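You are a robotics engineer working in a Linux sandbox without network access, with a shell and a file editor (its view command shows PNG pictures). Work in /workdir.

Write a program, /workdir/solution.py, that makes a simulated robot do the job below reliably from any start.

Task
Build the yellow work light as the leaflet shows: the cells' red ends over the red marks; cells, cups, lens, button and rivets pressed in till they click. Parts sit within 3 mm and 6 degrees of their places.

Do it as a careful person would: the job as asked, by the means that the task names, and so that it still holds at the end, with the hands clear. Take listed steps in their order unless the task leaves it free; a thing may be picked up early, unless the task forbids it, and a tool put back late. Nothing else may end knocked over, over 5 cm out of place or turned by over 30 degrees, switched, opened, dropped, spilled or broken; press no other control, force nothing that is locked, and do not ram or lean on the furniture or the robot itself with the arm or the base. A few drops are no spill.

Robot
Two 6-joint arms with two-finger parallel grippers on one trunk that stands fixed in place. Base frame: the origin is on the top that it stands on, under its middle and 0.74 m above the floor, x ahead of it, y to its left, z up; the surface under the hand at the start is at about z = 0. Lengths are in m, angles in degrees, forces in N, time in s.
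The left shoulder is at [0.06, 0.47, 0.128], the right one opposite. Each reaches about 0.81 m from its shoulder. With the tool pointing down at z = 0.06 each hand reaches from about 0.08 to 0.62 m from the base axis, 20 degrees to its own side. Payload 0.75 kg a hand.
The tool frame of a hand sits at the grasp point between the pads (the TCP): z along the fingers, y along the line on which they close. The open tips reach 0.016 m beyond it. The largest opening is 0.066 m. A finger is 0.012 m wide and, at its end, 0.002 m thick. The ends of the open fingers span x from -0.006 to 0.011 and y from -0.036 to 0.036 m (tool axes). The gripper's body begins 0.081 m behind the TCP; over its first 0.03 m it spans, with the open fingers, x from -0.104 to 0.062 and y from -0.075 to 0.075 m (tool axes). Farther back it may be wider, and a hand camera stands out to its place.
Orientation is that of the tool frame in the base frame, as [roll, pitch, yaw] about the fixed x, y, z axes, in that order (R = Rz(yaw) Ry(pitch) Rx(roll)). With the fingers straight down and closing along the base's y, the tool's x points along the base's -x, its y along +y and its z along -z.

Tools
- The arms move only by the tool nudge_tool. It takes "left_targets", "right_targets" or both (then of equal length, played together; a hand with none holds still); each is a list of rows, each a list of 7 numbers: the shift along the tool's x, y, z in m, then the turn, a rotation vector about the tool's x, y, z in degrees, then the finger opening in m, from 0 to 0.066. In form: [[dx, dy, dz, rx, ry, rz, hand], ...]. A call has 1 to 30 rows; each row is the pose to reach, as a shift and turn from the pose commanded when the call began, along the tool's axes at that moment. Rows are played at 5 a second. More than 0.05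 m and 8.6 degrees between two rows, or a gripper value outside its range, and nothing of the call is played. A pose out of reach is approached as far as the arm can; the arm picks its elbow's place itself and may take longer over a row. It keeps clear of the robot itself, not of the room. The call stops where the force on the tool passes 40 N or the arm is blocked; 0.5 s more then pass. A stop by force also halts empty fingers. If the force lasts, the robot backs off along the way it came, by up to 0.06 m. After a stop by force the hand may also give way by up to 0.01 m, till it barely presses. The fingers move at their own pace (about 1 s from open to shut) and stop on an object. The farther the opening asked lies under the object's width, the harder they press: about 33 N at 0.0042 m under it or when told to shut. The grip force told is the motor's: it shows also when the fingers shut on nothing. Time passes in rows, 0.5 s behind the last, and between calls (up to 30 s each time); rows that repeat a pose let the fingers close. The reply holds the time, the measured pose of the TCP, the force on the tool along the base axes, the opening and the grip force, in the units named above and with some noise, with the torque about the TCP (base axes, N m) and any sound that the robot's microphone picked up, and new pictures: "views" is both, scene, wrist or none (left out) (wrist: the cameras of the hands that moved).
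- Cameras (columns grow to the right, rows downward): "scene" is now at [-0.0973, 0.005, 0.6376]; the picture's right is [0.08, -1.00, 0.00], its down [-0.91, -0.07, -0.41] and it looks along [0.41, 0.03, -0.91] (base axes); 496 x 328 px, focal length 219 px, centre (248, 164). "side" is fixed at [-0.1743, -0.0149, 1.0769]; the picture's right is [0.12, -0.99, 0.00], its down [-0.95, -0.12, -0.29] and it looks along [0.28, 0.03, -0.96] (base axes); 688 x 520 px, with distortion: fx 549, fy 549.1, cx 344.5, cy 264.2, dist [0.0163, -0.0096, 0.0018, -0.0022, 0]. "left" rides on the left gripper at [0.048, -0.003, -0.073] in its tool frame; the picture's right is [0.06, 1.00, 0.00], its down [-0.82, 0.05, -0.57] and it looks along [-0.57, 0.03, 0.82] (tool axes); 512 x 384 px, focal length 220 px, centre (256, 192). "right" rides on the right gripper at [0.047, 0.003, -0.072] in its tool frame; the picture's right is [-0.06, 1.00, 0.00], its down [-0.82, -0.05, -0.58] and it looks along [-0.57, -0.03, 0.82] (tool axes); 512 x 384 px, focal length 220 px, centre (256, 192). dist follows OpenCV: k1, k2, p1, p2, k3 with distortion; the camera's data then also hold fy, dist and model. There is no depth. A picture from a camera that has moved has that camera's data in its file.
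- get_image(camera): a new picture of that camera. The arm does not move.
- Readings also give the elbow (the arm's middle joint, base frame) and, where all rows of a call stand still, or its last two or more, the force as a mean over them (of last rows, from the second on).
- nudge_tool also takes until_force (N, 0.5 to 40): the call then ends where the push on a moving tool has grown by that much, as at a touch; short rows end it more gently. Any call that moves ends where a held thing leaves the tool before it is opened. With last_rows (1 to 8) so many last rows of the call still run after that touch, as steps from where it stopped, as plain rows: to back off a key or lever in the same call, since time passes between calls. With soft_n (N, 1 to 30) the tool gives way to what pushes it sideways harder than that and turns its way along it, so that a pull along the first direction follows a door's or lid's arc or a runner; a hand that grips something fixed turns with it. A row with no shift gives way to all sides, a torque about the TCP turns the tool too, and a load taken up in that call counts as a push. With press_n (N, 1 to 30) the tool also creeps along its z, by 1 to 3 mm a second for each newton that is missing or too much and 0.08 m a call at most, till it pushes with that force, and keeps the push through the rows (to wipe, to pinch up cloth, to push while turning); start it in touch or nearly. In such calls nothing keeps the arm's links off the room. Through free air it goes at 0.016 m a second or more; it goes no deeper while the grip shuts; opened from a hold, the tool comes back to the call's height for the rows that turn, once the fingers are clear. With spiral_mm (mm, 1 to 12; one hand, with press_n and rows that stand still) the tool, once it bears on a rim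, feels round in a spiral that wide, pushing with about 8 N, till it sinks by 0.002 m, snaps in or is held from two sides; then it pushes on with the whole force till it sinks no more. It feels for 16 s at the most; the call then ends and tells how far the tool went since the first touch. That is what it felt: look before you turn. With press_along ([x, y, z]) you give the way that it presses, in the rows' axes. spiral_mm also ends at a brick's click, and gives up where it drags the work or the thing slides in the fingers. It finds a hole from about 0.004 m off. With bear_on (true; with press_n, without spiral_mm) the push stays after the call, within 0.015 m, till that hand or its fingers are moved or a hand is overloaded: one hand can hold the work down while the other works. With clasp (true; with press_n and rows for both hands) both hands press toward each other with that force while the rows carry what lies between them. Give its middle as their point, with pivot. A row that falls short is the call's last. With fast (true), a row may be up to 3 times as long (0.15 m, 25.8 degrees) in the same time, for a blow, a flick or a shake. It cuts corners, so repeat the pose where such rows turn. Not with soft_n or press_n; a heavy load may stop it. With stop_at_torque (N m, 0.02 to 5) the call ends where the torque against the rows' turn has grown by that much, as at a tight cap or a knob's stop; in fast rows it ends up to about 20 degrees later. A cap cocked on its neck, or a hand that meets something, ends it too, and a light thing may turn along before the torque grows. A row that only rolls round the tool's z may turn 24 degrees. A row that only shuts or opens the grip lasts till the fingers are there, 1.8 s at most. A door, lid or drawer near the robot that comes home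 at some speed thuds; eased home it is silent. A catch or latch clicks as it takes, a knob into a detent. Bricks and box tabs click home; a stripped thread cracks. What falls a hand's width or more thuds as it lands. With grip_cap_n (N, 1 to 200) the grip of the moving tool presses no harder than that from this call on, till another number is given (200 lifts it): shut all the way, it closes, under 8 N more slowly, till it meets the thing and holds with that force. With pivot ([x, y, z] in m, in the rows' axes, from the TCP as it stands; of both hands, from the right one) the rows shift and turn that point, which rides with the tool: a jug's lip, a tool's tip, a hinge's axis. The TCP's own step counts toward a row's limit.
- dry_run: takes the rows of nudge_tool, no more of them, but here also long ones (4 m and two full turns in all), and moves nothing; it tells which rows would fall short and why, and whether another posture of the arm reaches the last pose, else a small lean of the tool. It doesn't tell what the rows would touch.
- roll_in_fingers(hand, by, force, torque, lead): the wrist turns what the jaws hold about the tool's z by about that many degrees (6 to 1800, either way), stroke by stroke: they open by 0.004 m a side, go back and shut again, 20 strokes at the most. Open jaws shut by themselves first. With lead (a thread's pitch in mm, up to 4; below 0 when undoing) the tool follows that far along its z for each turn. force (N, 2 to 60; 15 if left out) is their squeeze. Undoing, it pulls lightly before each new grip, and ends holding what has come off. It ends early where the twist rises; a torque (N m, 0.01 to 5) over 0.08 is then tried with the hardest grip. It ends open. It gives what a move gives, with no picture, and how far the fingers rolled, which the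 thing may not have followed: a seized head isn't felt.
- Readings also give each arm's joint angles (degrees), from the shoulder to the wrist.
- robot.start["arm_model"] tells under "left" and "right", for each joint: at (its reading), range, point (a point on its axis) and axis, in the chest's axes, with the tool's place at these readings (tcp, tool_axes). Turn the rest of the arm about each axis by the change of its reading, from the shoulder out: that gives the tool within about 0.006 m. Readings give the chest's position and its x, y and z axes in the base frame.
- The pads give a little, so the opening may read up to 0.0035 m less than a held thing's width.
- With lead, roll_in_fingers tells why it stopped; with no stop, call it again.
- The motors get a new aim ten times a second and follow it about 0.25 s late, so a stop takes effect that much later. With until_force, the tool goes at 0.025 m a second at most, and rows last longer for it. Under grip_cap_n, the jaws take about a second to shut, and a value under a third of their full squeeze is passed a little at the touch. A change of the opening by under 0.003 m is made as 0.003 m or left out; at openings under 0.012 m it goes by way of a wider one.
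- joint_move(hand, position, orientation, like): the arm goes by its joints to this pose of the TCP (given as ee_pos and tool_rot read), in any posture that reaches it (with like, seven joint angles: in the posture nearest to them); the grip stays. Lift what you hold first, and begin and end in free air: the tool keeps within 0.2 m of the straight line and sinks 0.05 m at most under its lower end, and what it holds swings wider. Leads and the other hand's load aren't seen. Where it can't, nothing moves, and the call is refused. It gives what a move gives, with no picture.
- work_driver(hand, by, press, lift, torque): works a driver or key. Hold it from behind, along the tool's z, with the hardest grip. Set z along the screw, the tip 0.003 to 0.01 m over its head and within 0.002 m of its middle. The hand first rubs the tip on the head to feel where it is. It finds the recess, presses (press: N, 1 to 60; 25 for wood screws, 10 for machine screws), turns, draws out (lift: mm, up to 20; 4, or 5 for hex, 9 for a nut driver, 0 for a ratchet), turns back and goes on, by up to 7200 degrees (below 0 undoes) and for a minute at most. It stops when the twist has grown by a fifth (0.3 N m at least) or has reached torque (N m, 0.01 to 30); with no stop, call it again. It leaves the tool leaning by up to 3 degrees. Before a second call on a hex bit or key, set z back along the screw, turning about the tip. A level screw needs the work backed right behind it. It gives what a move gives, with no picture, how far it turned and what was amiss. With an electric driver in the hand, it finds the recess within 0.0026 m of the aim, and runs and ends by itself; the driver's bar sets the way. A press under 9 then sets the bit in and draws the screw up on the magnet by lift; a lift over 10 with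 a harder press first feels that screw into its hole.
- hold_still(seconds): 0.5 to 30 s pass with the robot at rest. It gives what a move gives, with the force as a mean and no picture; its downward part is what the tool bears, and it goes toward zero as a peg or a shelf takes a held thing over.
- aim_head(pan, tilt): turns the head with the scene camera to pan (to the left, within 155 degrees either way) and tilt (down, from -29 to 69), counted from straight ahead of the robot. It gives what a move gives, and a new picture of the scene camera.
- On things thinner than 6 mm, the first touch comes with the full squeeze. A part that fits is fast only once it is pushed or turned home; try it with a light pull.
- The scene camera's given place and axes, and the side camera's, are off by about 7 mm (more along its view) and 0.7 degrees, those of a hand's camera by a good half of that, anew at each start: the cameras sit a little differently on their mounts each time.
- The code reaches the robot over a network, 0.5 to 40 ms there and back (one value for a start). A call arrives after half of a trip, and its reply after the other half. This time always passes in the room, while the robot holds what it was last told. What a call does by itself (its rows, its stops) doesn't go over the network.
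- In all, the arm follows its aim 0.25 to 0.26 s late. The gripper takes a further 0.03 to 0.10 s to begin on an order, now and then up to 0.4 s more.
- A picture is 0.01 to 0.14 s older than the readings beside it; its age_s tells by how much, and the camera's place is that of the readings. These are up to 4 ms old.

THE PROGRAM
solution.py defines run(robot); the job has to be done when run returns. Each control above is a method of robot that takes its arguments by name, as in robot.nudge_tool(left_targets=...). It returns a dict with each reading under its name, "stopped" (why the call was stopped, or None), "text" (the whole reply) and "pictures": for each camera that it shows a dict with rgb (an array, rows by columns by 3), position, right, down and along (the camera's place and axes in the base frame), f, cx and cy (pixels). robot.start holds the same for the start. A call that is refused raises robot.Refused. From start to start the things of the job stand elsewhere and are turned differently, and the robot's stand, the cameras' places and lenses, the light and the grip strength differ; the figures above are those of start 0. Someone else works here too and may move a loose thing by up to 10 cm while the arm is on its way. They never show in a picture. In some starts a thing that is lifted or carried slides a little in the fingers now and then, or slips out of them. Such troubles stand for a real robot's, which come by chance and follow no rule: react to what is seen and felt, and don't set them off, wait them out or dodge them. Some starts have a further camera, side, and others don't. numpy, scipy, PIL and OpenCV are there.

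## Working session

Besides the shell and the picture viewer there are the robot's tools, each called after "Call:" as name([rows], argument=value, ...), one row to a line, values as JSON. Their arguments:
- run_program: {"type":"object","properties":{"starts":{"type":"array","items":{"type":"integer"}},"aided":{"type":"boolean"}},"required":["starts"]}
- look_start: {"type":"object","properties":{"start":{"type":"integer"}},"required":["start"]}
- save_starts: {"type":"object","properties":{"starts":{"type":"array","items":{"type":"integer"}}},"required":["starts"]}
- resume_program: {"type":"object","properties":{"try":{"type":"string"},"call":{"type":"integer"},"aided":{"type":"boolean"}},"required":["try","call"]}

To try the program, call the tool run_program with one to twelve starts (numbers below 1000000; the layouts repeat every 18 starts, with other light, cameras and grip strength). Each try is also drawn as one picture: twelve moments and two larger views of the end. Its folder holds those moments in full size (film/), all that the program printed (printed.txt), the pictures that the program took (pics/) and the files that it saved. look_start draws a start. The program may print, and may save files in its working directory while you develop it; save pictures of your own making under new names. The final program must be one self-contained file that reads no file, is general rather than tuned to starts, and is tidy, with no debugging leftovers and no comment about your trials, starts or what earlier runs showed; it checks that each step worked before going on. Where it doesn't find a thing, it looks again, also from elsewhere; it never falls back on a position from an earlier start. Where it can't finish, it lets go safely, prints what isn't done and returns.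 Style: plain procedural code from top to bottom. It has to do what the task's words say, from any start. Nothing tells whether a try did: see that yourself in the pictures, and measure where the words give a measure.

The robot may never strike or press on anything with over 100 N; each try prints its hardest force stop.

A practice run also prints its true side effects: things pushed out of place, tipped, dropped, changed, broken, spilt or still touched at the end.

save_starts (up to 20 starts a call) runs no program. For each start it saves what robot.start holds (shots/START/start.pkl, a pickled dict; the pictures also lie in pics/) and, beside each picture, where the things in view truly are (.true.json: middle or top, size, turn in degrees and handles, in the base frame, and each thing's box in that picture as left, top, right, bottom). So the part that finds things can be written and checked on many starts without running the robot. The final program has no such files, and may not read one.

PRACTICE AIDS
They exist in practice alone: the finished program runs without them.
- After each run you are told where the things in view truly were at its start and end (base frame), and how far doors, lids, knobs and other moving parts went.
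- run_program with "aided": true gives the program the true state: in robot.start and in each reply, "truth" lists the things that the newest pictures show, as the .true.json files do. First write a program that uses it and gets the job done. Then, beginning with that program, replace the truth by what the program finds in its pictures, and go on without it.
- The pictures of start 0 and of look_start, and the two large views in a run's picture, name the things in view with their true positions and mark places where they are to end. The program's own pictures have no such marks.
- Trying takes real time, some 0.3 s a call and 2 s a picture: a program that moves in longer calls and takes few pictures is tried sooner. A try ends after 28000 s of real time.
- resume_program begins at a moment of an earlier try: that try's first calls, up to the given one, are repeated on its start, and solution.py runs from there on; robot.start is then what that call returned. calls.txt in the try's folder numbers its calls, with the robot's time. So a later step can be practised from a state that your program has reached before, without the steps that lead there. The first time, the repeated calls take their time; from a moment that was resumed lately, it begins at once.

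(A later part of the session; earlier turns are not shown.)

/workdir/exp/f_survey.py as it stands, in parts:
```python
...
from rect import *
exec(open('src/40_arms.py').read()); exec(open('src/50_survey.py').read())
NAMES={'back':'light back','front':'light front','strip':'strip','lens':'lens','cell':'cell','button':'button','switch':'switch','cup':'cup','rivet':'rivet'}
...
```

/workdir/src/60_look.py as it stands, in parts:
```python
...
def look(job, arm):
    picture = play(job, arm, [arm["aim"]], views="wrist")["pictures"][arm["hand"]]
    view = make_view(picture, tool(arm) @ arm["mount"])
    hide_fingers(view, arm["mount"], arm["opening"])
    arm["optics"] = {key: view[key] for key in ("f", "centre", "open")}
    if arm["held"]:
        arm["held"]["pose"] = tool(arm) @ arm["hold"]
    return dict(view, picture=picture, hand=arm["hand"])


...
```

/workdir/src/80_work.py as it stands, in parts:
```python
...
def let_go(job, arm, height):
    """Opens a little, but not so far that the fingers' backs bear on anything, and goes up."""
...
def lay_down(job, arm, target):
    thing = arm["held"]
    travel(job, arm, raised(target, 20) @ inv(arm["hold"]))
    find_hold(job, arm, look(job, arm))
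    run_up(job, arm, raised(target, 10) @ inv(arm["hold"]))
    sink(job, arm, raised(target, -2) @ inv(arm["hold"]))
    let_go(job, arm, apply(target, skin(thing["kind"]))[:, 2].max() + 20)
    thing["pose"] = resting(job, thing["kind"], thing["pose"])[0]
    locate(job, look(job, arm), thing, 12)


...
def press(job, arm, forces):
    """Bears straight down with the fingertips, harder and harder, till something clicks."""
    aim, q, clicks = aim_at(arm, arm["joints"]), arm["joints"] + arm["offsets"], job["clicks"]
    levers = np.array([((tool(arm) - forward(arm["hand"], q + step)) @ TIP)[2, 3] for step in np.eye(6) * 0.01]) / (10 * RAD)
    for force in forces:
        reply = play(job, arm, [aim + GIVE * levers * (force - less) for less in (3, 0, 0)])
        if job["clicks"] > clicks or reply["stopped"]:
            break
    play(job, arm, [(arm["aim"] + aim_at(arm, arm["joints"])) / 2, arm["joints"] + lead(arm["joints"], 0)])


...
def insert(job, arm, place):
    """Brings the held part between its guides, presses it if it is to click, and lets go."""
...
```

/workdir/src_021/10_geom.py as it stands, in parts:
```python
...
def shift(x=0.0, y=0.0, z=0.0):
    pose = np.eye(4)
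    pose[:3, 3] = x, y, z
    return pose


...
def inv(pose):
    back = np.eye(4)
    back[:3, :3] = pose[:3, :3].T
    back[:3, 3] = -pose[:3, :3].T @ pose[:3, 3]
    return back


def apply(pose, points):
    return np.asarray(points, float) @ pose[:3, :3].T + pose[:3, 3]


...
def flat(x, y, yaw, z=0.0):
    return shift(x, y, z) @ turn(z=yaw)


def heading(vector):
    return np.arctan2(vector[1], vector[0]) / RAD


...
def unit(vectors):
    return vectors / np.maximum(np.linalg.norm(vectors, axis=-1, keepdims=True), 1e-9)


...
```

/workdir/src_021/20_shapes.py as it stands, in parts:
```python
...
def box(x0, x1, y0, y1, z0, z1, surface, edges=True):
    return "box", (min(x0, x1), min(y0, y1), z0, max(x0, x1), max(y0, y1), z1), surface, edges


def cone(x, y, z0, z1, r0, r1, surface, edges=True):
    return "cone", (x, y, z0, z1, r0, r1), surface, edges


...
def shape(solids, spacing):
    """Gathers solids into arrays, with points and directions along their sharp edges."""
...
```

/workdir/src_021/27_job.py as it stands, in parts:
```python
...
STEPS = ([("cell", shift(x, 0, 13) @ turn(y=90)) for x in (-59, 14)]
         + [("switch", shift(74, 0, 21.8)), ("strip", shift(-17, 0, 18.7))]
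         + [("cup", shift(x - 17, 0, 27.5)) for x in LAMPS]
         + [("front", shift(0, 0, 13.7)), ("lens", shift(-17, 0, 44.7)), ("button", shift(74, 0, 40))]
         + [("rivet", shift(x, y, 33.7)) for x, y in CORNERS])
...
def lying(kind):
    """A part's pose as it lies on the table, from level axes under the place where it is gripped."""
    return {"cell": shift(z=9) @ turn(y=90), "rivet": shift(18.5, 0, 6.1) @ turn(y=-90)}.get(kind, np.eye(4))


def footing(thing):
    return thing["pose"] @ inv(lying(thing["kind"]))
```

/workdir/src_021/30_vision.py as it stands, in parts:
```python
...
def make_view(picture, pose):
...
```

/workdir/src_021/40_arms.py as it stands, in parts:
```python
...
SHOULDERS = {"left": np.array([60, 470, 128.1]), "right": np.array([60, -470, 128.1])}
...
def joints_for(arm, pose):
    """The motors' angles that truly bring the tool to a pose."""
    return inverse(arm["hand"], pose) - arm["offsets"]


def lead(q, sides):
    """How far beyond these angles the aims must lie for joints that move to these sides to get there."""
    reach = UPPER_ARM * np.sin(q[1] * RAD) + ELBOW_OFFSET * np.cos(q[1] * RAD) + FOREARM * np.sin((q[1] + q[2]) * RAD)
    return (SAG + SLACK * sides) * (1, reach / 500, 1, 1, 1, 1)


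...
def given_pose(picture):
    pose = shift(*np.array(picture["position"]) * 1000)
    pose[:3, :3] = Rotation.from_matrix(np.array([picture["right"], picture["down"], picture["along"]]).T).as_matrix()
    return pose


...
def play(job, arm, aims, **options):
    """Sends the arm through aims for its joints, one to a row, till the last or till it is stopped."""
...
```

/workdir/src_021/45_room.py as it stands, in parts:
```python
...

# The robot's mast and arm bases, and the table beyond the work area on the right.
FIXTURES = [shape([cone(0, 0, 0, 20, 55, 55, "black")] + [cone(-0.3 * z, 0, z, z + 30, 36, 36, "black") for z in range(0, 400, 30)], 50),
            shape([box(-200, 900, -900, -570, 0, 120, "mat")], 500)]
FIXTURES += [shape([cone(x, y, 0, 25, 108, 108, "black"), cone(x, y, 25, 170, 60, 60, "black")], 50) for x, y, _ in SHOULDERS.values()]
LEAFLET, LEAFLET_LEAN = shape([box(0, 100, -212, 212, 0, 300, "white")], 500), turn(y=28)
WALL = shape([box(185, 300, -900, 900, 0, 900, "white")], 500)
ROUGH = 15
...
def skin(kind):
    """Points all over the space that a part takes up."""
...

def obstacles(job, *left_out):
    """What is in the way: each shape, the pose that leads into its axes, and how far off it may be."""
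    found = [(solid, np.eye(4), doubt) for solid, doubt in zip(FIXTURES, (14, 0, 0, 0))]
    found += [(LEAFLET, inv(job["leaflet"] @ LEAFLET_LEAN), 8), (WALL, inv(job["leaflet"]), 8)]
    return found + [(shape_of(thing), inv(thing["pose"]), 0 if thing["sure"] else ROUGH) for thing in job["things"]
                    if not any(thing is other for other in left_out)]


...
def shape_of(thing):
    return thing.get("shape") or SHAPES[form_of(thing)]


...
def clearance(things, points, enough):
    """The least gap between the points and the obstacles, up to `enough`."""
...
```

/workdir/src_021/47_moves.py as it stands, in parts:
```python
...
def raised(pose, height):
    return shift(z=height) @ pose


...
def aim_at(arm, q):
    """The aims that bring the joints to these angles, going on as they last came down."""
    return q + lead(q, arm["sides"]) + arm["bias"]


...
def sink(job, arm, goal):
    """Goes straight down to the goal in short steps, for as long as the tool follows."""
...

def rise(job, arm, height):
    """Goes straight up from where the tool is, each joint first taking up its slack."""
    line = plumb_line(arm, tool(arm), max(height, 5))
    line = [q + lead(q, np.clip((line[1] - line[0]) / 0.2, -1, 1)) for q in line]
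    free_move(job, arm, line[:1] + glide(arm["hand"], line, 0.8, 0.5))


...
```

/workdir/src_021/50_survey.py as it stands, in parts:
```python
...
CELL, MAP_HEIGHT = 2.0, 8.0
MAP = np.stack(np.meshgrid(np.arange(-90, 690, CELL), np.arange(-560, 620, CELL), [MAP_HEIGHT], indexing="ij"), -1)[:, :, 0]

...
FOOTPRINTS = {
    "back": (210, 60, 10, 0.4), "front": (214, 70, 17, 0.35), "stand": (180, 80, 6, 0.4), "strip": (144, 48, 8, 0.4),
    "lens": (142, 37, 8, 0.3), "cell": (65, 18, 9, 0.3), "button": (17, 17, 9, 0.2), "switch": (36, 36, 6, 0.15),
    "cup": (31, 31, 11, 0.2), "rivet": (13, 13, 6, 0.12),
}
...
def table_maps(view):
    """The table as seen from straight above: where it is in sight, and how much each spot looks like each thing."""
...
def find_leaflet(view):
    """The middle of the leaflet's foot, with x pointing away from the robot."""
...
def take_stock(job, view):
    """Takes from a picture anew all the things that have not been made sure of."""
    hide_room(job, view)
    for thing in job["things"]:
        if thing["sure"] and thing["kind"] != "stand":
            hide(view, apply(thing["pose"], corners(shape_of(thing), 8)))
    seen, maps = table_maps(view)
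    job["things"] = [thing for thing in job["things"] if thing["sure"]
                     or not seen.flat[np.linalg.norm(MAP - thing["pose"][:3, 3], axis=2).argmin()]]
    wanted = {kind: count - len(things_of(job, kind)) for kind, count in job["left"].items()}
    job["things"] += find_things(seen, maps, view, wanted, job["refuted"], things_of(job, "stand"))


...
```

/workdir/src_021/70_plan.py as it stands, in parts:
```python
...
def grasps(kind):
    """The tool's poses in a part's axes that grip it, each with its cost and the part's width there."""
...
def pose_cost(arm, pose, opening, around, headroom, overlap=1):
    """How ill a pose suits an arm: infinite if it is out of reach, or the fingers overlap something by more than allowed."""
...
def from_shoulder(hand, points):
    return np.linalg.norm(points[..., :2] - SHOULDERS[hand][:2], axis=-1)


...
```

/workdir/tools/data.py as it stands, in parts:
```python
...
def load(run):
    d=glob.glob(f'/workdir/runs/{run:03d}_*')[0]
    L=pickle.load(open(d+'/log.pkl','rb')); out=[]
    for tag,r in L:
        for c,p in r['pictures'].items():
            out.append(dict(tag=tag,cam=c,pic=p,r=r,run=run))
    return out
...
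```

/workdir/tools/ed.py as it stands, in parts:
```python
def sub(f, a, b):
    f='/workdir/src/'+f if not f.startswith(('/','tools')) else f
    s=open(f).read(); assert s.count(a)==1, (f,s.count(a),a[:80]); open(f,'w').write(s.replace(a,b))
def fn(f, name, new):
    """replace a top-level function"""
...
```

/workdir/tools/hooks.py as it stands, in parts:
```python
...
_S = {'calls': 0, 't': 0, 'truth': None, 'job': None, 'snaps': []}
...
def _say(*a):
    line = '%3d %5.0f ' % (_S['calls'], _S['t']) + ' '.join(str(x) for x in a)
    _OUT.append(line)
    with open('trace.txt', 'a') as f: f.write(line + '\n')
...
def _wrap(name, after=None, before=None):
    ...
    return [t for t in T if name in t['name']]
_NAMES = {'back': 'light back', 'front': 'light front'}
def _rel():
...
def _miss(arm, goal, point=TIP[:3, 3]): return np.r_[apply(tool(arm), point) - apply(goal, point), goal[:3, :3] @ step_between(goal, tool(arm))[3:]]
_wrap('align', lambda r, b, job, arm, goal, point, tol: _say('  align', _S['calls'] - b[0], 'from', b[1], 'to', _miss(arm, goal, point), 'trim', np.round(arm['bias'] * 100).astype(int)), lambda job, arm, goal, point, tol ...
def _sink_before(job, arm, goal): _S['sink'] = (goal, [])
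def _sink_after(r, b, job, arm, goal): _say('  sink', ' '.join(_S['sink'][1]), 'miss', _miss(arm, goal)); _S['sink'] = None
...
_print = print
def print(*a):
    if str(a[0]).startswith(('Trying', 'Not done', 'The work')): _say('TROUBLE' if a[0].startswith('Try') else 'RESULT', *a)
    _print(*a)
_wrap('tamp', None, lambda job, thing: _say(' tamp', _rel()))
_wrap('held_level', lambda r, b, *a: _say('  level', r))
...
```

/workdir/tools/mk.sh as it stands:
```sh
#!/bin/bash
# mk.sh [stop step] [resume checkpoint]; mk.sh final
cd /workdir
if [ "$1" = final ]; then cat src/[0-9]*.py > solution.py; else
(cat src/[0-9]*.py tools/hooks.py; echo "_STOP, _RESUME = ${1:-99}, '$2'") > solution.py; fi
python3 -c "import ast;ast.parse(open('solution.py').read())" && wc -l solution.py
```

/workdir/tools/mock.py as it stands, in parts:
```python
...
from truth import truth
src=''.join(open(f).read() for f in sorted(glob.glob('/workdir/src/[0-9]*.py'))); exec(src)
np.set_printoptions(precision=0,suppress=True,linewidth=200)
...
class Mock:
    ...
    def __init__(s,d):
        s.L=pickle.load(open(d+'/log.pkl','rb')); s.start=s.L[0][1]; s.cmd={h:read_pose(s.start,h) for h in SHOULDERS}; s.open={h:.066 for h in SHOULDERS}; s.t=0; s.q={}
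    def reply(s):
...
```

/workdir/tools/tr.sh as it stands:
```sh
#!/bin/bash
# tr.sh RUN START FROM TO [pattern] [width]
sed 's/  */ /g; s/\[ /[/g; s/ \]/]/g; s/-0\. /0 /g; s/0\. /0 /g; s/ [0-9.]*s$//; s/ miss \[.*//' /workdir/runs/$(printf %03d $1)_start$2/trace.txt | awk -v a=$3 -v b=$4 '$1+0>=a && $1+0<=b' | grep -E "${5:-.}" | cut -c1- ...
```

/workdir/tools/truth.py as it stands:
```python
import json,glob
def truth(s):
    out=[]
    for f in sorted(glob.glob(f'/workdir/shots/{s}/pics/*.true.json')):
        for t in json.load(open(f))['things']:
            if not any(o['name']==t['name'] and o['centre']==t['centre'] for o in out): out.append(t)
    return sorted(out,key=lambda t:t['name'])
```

View /workdir/v/a.png

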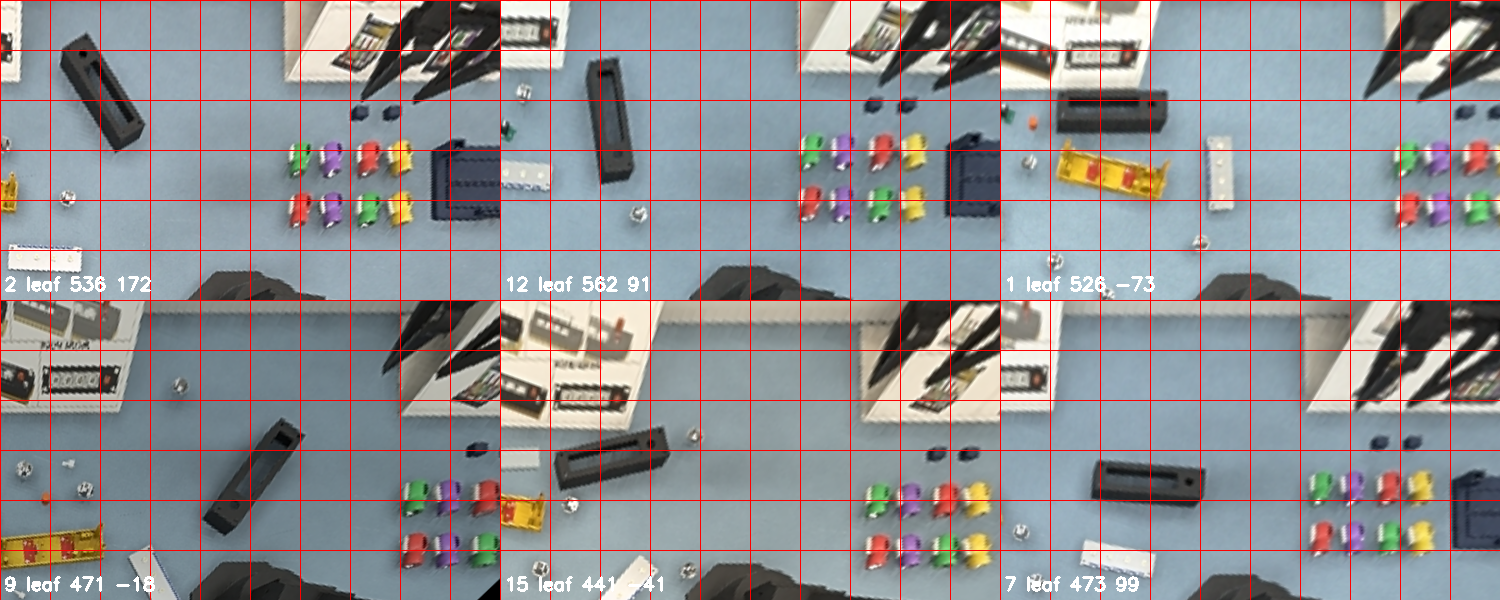

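```bash
cd /workdir; python3 - <<'E'
exec(open('/workdir/tools/ed.py').read())
sub('45_room.py','''# The robot's mast and arm bases, and the table beyond the work area on the right.
FIXTURES = [shape([cone(0, 0, 0, 20, 55, 55, "black")] + [cone(-0.3 * z, 0, z, z + 30, 36, 36, "black") for z in range(0, 400, 30)], 50),
            shape([box(-200, 900, -900, -570, 0, 120, "mat")], 500)]
FIXTURES += [shape([cone(x, y, 0, 25, 108, 108, "black"), cone(x, y, 25, 170, 60, 60, "black")], 50) for x, y, _ in SHOULDERS.values()]
''','''# The robot's mast and arm bases, and the next work place on the right.
MAST = shape([cone(0, 0, 0, 20, 55, 55, "black")] + [cone(-0.3 * z, 0, z, z + 30, 36, 36, "black") for z in range(0, 400, 30)], 50)
BASES = [shape([cone(x, y, 0, 25, 108, 108, "black"), cone(x, y, 25, 170, 60, 60, "black")], 50) for x, y, _ in SHOULDERS.values()]
NEXT_PLACE = shape([box(-200, 430, -400, 0, 0, 35, "mat"), box(430, 900, -400, 0, 0, 300, "white")], 500)
''')
fn('45_room.py','obstacles','''def right_edge(job):
    return min(job["leaflet"][1, 3] - 660, -565)


def obstacles(job, *left_out):
    """What is in the way: each shape, the pose that leads into its axes, and how far off it may be."""
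    found = [(MAST, np.eye(4), 14), (NEXT_PLACE, shift(y=-right_edge(job)), 0)] + [(base, np.eye(4), 0) for base in BASES]
    found += [(LEAFLET, inv(job["leaflet"] @ LEAFLET_LEAN), 8), (WALL, inv(job["leaflet"]), 8)]
    return found + [(shape_of(thing), inv(thing["pose"]), 0 if thing["sure"] else ROUGH) for thing in job["things"]
                    if not any(thing is other for other in left_out)]
''')
sub('50_survey.py','np.arange(-560, 620, CELL)','np.arange(-640, 660, CELL)')
sub('50_survey.py','''    seen, maps = table_maps(view)
    job["things"]''','''    seen, maps = table_maps(view)
    seen *= MAP[..., 1] > right_edge(job)
    job["things"]''')
E
for s in 79 81; do grep -E "TROUBLE|stopped" runs/022_start$s/trace.txt | cut -c1-160; done
```

```text
 74   163 TROUBLE Trying again: the cell has moved
324   601 TROUBLE Trying again: the arm does not come onto its pose
509   906    TEXT stopped in row 1 (left hand): the force on the tool passed its limit at 40 N (the readings are from after the stop); the commanded pose is now
110   229 TROUBLE Trying again: the arm does not come onto its pose
161   324 TROUBLE Trying again: no clear way
171   351 TROUBLE Trying again: no clear way
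519   966    TEXT the left tool went since the first touch: [-0.0019, 0.0014, -0.0103] | stopped in row 2 (left hand): it sank and bears again, or is held from 
```

```bash
cd /workdir; tools/tr.sh 22 79 312 336 "" 210; echo; tools/tr.sh 22 79 480 515 "" 230 | grep -v "fit\|track"; echo; tools/tr.sh 22 81 100 185 "plan|TROUB|STEP|align|reset|sight|inspect" 190
```

```text
313 576 hold True step [-0.1 0 0 0.1 0 0.3] open 54.9
315 581 fit back r10 s0.70 n131 step [-4. 1.7 0 -0.5 0 -0.] at [263.5 100.2 -0.3 -78.8]
315 581 sight [46. 59.] doubt 0.94 foreseen 0.70
318 587 hold True step [-0.6 0 0.2 0.1 0.1 0.] open 54.9
318 587 track [0 0 0 0 0 0.]
324 601 TROUBLE Trying again: the arm does not come onto its pose
326 607 hold True step [0.5 0 -0.1 0 -0.1 -0.] open 54.9
330 613 sink -0.9,1.0,6.1/5 -0.6,1.3,2.0/12 -0.3,1.4,2.0/16
334 618 fit front r12 s0.79 n220 step [0.4 -0.1 -1.4 -0.1 -0.1 0.] at [327.8 -291.6 -1.4 -94.5]
334 618 STEP 8 front
336 622 fit front r28 s0.82 n435 step [0.3 0.2 0 0.2 0.1 -0.] at [328. -291.9 -1.4 -94.5]
336 622 inspect front True
336 622 plan front cost 4.0 right open 66 tool [327.6 -296.7 33.6 180 -10 85.5] -> [264.4 95.5 48.4 -179.9 -10 101.2]

481 859 TEXT heard: snap
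482 860 press -0.1,0.1,-0.1/12 -0.2,1.0,-1.1/17 -0.3,0.9,-0.9/2
486 864 DONE button by hand [-0.9 0.1 0.8] back [0.273, 0.102, 0.022] -78.0 | cup[0 0 36.] y-170 t0; cup[-33.9 -1. 36.] y-45 t0; cup[33.7 0 36.] y-21 t0; lens[-16.3 0.4 51.] y0 t0; button[74.7 0.5 49.] y19 t0
486 864 STEP 11 rivet
492 875 inspect rivet True
492 875 plan rivet cost inf
492 875 plan rivet cost 5.3 left open 23.2 tool [209.3 393.9 23.7 -180 0 176.3] -> [353.5 360 17.8 180 0 180.]
495 886 align 0 from [0.3 0.2 0 -0.1 -0.2 -0.] to [0.3 0.2 0 -0.1 -0.2 -0.] trim [1 34 -4 -4 -15 11]
499 892 sink 0.0,0.4,14.1/6 -0.1,0.5,8.2/6 -0.6,0.3,2.5/6 0.2,-0.1,-0.4/6
500 893 grip 10.8 32.9
502 895 hold False step [0 0 0 0 0 -0.] open 10.8
504 899 hold True step [0 0 0 0 0 0.] open 10.8
508 905 sink -2.0,0.7,5.4/4 -0.4,0.2,3.8/15 0.4,-0.2,3.8/23
509 906 TEXT stopped in row 1 (left hand): the force on the tool passed its limit at 40 N (the readings are from after the stop); the commanded pose is now the measured one
513 910 STEP 11 rivet
515 912 reset left [-5 -15 10 6 -15 2]

101 209 sight [14. 1.] doubt 0.39 foreseen 0.37
110 229 TROUBLE Trying again: the arm does not come onto its pose
121 248 STEP 1 cell
123 253 inspect cell True
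123 253 plan cell cost 6.8 left open 29 tool [345.1 324.5 18.8 180 -20 54.6] -> [189.2 -97.1 22.1 180 -20 -83.7]
127 263 align 1 from [-1. 1.7 0.2 0.1 -0.2 0.3] to [0.1 -0.2 -0.3 -0.2 0.1 0.1] trim [-7 10 -13 3 4 14]
137 281 sight [22. 1.] doubt 0.28 foreseen 0.28
142 292 align 2 from [-0.2 1.6 -3.8 0.6 -0.2 -0.3] to [0.2 -0.5 0.9 -0.1 -0.3 -0.] trim [10 -7 -50 -16 18 -2]
155 307 STEP 2 switch
157 312 inspect switch True
157 312 plan switch cost 5.2 right open 27 tool [20.8 124.1 26.7 179.9 20 -21.6] -> [196.7 -162.9 49.1 179.9 20 96.3]
161 324 TROUBLE Trying again: no clear way
163 328 STEP 2 switch
167 339 inspect switch True
167 339 plan switch cost 5.9 right open 27 tool [26.8 121.7 24.6 179.9 -20 158.5] -> [195.9 -156.3 46.7 -179.9 -20 -83.7]
171 351 TROUBLE Trying again: no clear way
173 355 STEP 2 switch
177 366 inspect switch True
177 366 plan switch cost 6.2 left open 27 tool [17.9 125.2 26.9 -180 30 158.3] -> [196.4 -160.9 49.2 179.9 30 96.3]
181 375 align 1 from [-1.8 1.4 1. 0.1 0 -0.2] to [0.2 0.1 0 -0.1 0.2 0.3] trim [9 10 -3 22 -5 4]
```

```bash
cd /workdir; tools/tr.sh 22 81 76 121 "" 200 | grep -v "fit \(stand\|rivet\|cup\)"; head -c 900 runs/022_start81/calls.txt; echo; sed -n 103,112p runs/022_start81/calls.txt | cut -c1-300; grep -c "does not come" runs/0[12]*/trace.txt | grep -v ":0"
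```

```text
 77 170 fit cell r9 s0.88 n96 step [-0.5 -0.3 -1.4 0 -0.1 0.] at [347.2 329.3 0.6 54.3]
 78 172 align 1 from [0.5 1.3 -0.6 -0.3 -0.1 0.1] to [0 0.5 0.4 0.2 0.1 0.] trim [-3 7 -3 -3 -1 10]
 82 178 sink 0.4,0.2,19.0/4 0.1,0.5,12.5/5 -0.4,0.9,6.4/6 0.3,0.5,0.4/5
 83 179 grip 17.0 33.4
 85 181 hold True step [0 0 0.2 0 -0.1 -0.1] open 17.0
 88 188 fit back r10 s0.81 n134 step [-0.4 0 -0.4 -0.1 0.2 -0.] at [187.7 -88.3 0 -83.6]
 88 188 sight [12. 1.] doubt 0.39 foreseen 0.37
 91 194 hold True step [0.2 0 -0.2 0 -0.1 0.1] open 17.0
 91 194 track [0.2 0.2 -0.2 0 0 0.]
 93 199 align 2 from [-0.6 1.7 -3.9 0.3 -0.4 0.2] to [0.3 0.5 -0.6 0 0.1 0.2] trim [1 -7 -55 -13 21 9]
 97 204 sink 0.5,-0.1,15.8/6 0.6,0.4,11.9/9 0.8,-0.2,9.3/9 0.6,-0.4,8.8/12
 98 205 hold True step [0.6 -0.1 -2.2 0 -5.5 -0.1] open 17.0
 98 205 level False
101 209 fit back r10 s0.87 n139 step [1.3 0.2 0.2 0 0.1 -0.] at [188.3 -89.7 0 -83.6]
101 209 sight [14. 1.] doubt 0.39 foreseen 0.37
104 215 hold True step [0.8 0 0.8 0 -3.7 0.1] open 17.0
104 215 track [0.2 0 -0.4 0 0 -0.1]
110 229 TROUBLE Trying again: the arm does not come onto its pose
113 237 hold True step [-0.1 0 0.2 0 0.1 -0.2] open 17.0
117 243 sink 0.0,0.6,6.6/4 0.1,0.6,2.0/8 0.3,0.5,1.8/17
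121 248 fit cell r12 s0.91 n93 step [-0.7 -1.2 0.3 0.2 0 0.] at [348.6 329.3 0.7 54.6]
121 248 STEP 1 cell
1 1.0 s nudge_tool
2 1.7 s joint_move
3 6.0 s nudge_tool
4 6.9 s nudge_tool
5 7.7 s joint_move
6 9.8 s nudge_tool
7 11.0 s aim_head
8 19.8 s nudge_tool
9 20.6 s nudge_tool
10 21.6 s nudge_tool
11 27.4 s nudge_tool
12 31.8 s nudge_tool
13 32.5 s nudge_tool
14 36.3 s nudge_tool
15 37.0 s nudge_tool
16 41.7 s nudge_tool
17 42.5 s nudge_tool
18 46.1 s nudge_tool
19 46.9 s nudge_tool
20 50.8 s nudge_tool
21 51.5 s nudge_tool
22 56.4 s nudge_tool
23 57.2 s nudge_tool
24 61.5 s nudge_tool
25 62.5 s aim_head
26 68.2 s nudge_tool
27 68.9 s nudge_tool
28 70.0 s nudge_tool
29 76.1 s nudge_tool
30 76.8 s nudge_tool
31 81.6 s nudge_tool
32 82.3 s nudge_tool
33 86.6 s nudge_tool
34 87.3 s nudge_tool
35 91.4 s nudge_tool
36 92.1 s nudge_tool
37 96.0 s nudge_tool
38 96.7 s nudge_tool
39 100.8 s nudge_tool
40 101.5 s nudge_tool
41 107.1 s nudge_tool
42 107.8 s nudge_tool
43 113.4 s nudge_tool
44 115.8 s 
103 213.9 s nudge_tool
104 214.6 s nudge_tool
105 217.1 s nudge_tool
106 219.4 s nudge_tool
107 221.8 s nudge_tool
108 224.1 s nudge_tool
109 226.5 s nudge_tool
110 228.8 s nudge_tool
111 232.6 s nudge_tool
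112 236.2 s nudge_tool
runs/018_start51/trace.txt:6
runs/018_start53/trace.txt:5
runs/022_start79/trace.txt:1
runs/022_start81/trace.txt:1
```

```bash
cd /workdir; python3 - <<'E'
exec(open('/workdir/tools/ed.py').read())
sub('80_work.py','''    sink(job, arm, raised(target, -2) @ inv(arm["hold"]))
    let_go(''','''    sink(job, arm, raised(target, -2) @ inv(arm["hold"]))
    ease_off(job, arm)
    let_go(''')
sub('80_work.py','''    play(job, arm, [(arm["aim"] + aim_at(arm, arm["joints"])) / 2, arm["joints"] + lead(arm["joints"], 0)])
''','''    ease_off(job, arm)
''')
sub('47_moves.py','''def rise(job, arm, height):''','''def ease_off(job, arm):
    """Takes the push off what the tool bears on."""
    play(job, arm, [(arm["aim"] + aim_at(arm, arm["joints"])) / 2, arm["joints"] + lead(arm["joints"], 0)])


def rise(job, arm, height):''')
s=open('tools/hooks.py').read()
s=s.replace("def _sink_before(","""def _run_up(r, b, job, arm, goal):
    _S['ups'] = (_S.get('ups', []) + [str(_miss(arm, goal)) + str(np.round(joints_for(arm, goal) - arm['joints'], 2))])[-6:]
    _S['upq'] = joints_for(arm, goal)
_wrap('run_up', _run_up)
def _sink_before(""")
s=s.replace("""    _print(*a)
""","""    if 'come onto' in str(a[-1]): _say('  ups', _S['upq'], *_S['ups'])
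    _print(*a)
""")
open('tools/hooks.py','w').write(s)
E
cat > /tmp/gr.py <<'E'
import sys,glob,pickle
sys.path.insert(0,'/workdir/tools')
from truth import truth
src=''.join(open(f).read() for f in sorted(glob.glob('/workdir/src/[0-9]*.py'))); exec(src)
np.set_printoptions(precision=0,suppress=True,linewidth=200)
NAMES={'back':'light back','front':'light front','switch':'switch board'}
def own(T,h): return min(np.linalg.norm(p-(0,0,np.clip(p[2],10,41)))-R for cx,cy,cz,R in ((-6,24,-93,167),(1,39,-37,138)) for e in (-1,1) for p in [apply(T,(cx,e*cy,cz))-SHOULDERS[h]*(1,1,0)])
arms=[{'hand':h,'offsets':np.zeros(6),'tried':[]} for h in SHOULDERS]; rng=np.random.default_rng(int(sys.argv[1])); n=bad=0
for L in range(int(sys.argv[1]),18,2):
    d=glob.glob(f'/workdir/runs/01[01]_start{L+18}')[0]; p=pickle.load(open(d+'/log.pkl','rb'))[1][1]['pictures']['scene']
    job={'leaflet':find_leaflet(make_view(p,given_pose(p))),'things':[]}
    for t in truth(L):
        k=[k for k in FOOTPRINTS if NAMES.get(k,k) in t['name']]
        if k: job['things'].append({'kind':k[0],'sure':True,'pose':flat(t['centre'][0]*1000,t['centre'][1]*1000,t['yaw']+90*(k[0]=='rivet'))@shift(-7*(k[0]=='rivet'))@lying(k[0])})
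    for b in job['things']:
        if b['kind']=='stand': continue
        order=['back']+[s[0] for s in STEPS]; gone=[o for o in job['things'] if o['kind']!='stand' and order.index(o['kind'])<order.index(b['kind'])]
        around=obstacles(job,b,*gone); p0=footing(b)
        for _ in range(6):
            a=rng.uniform(0,6.283); P=flat(*(p0[:2,3]+rng.uniform(40,100)*np.array([np.cos(a),np.sin(a)])),heading(p0[:,0])+rng.uniform(-30,30))@lying(b['kind'])
            if clearance(around,apply(P,skin(b['kind']))+(0,0,1),8)<8: continue
            n+=1
            if not any(own(shift(*3*unit((SHOULDERS[arm['hand']]-(P@g)[:3,3])*(1,1,0)))@P@g,arm['hand'])>0 and pose_cost(arm,P@g,w+4,around,70,5)<np.inf for arm in arms for c,w,g in grasps(b['kind'])):
                bad+=1; f=P@inv(lying(b['kind'])); print(L,b['kind'],f[:2,3],round(heading(f[:,0])),'sh',np.array([from_shoulder(h,f[:3,3]) for h in SHOULDERS]),'leaf',apply(inv(job['leaflet']),f[:3,3])[:2],flush=True)
print(bad,n)
E
(OMP_NUM_THREADS=1 python3 /tmp/gr.py 1 > /tmp/m1.txt &); OMP_NUM_THREADS=1 python3 /tmp/gr.py 0; sleep 5; cat /tmp/m1.txt
```

```text
0 652
1 cell [636. 240.] 47 sh [620. 914.] leaf [118. 310.]
5 cup [ 575. -221.] -108 sh [862. 572.] leaf [ 106. -252.]
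2 664
```

```bash
cd /workdir; grep -E "left the tool|STEP|plan |inspect" runs/022_start77/trace.txt | grep -B2 -A4 "TEXT.*left the tool" | sed 's/  */ /g' | cut -c1-130; OMP_NUM_THREADS=1 python3 tools/mock.py 2 37; tools/mk.sh; rm -rf src_023; cp -r src src_023
```

```text
160 313 inspect strip True
160 313 plan strip cost 0.7 right open 59 tool [149.2 67.6 17.2 179.8 -0.1 -96. ] -> [ 244.4 -14.3 36.5 179.9 -0.2 -150.1] 0.1s
174 344 TEXT stopped in row 9 (right hand): the held thing left the tool; the commanded pose is now the measured one
174 344 TROUBLE Trying again: stopped in row 9 (right hand): the held thing left the tool; the commanded pose is now the measured 
177 348 STEP 3 strip
182 360 inspect strip True
182 360 plan strip cost 1.6 left open 59 tool [159.4 34.2 17.2 180. 0.2 52.5] -> [ 238.4 -17.8 36.6 -179.9 0.2 29.9] 0.1s
None [] 2 sim891 cpu100 dry30 [238. -36.  15.] views51 strL7 bacL2 views52 celL4 celL3 swiL2 strR1 cupL1 cupR1 cupR1 cupR2 froR1 lenL6 butL4 rivL2 rivR12 rivL3 rivR15 rivL3 rivL11 rivL11 [The work light is built.]
37 [] 1 sim910 cpu44 dry5 [ 298. -156. -165.] views57 bacR2 views2 celL2 celR3 celL3 celR4 swiR7 strR1 cupR0 cupR0 cupR1 cupR1 froR2 lenL2 lenR5 butR6 rivL17 rivL26 rivR13 rivL11 rivL16 [The work light is built.]
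2072 solution.py
```

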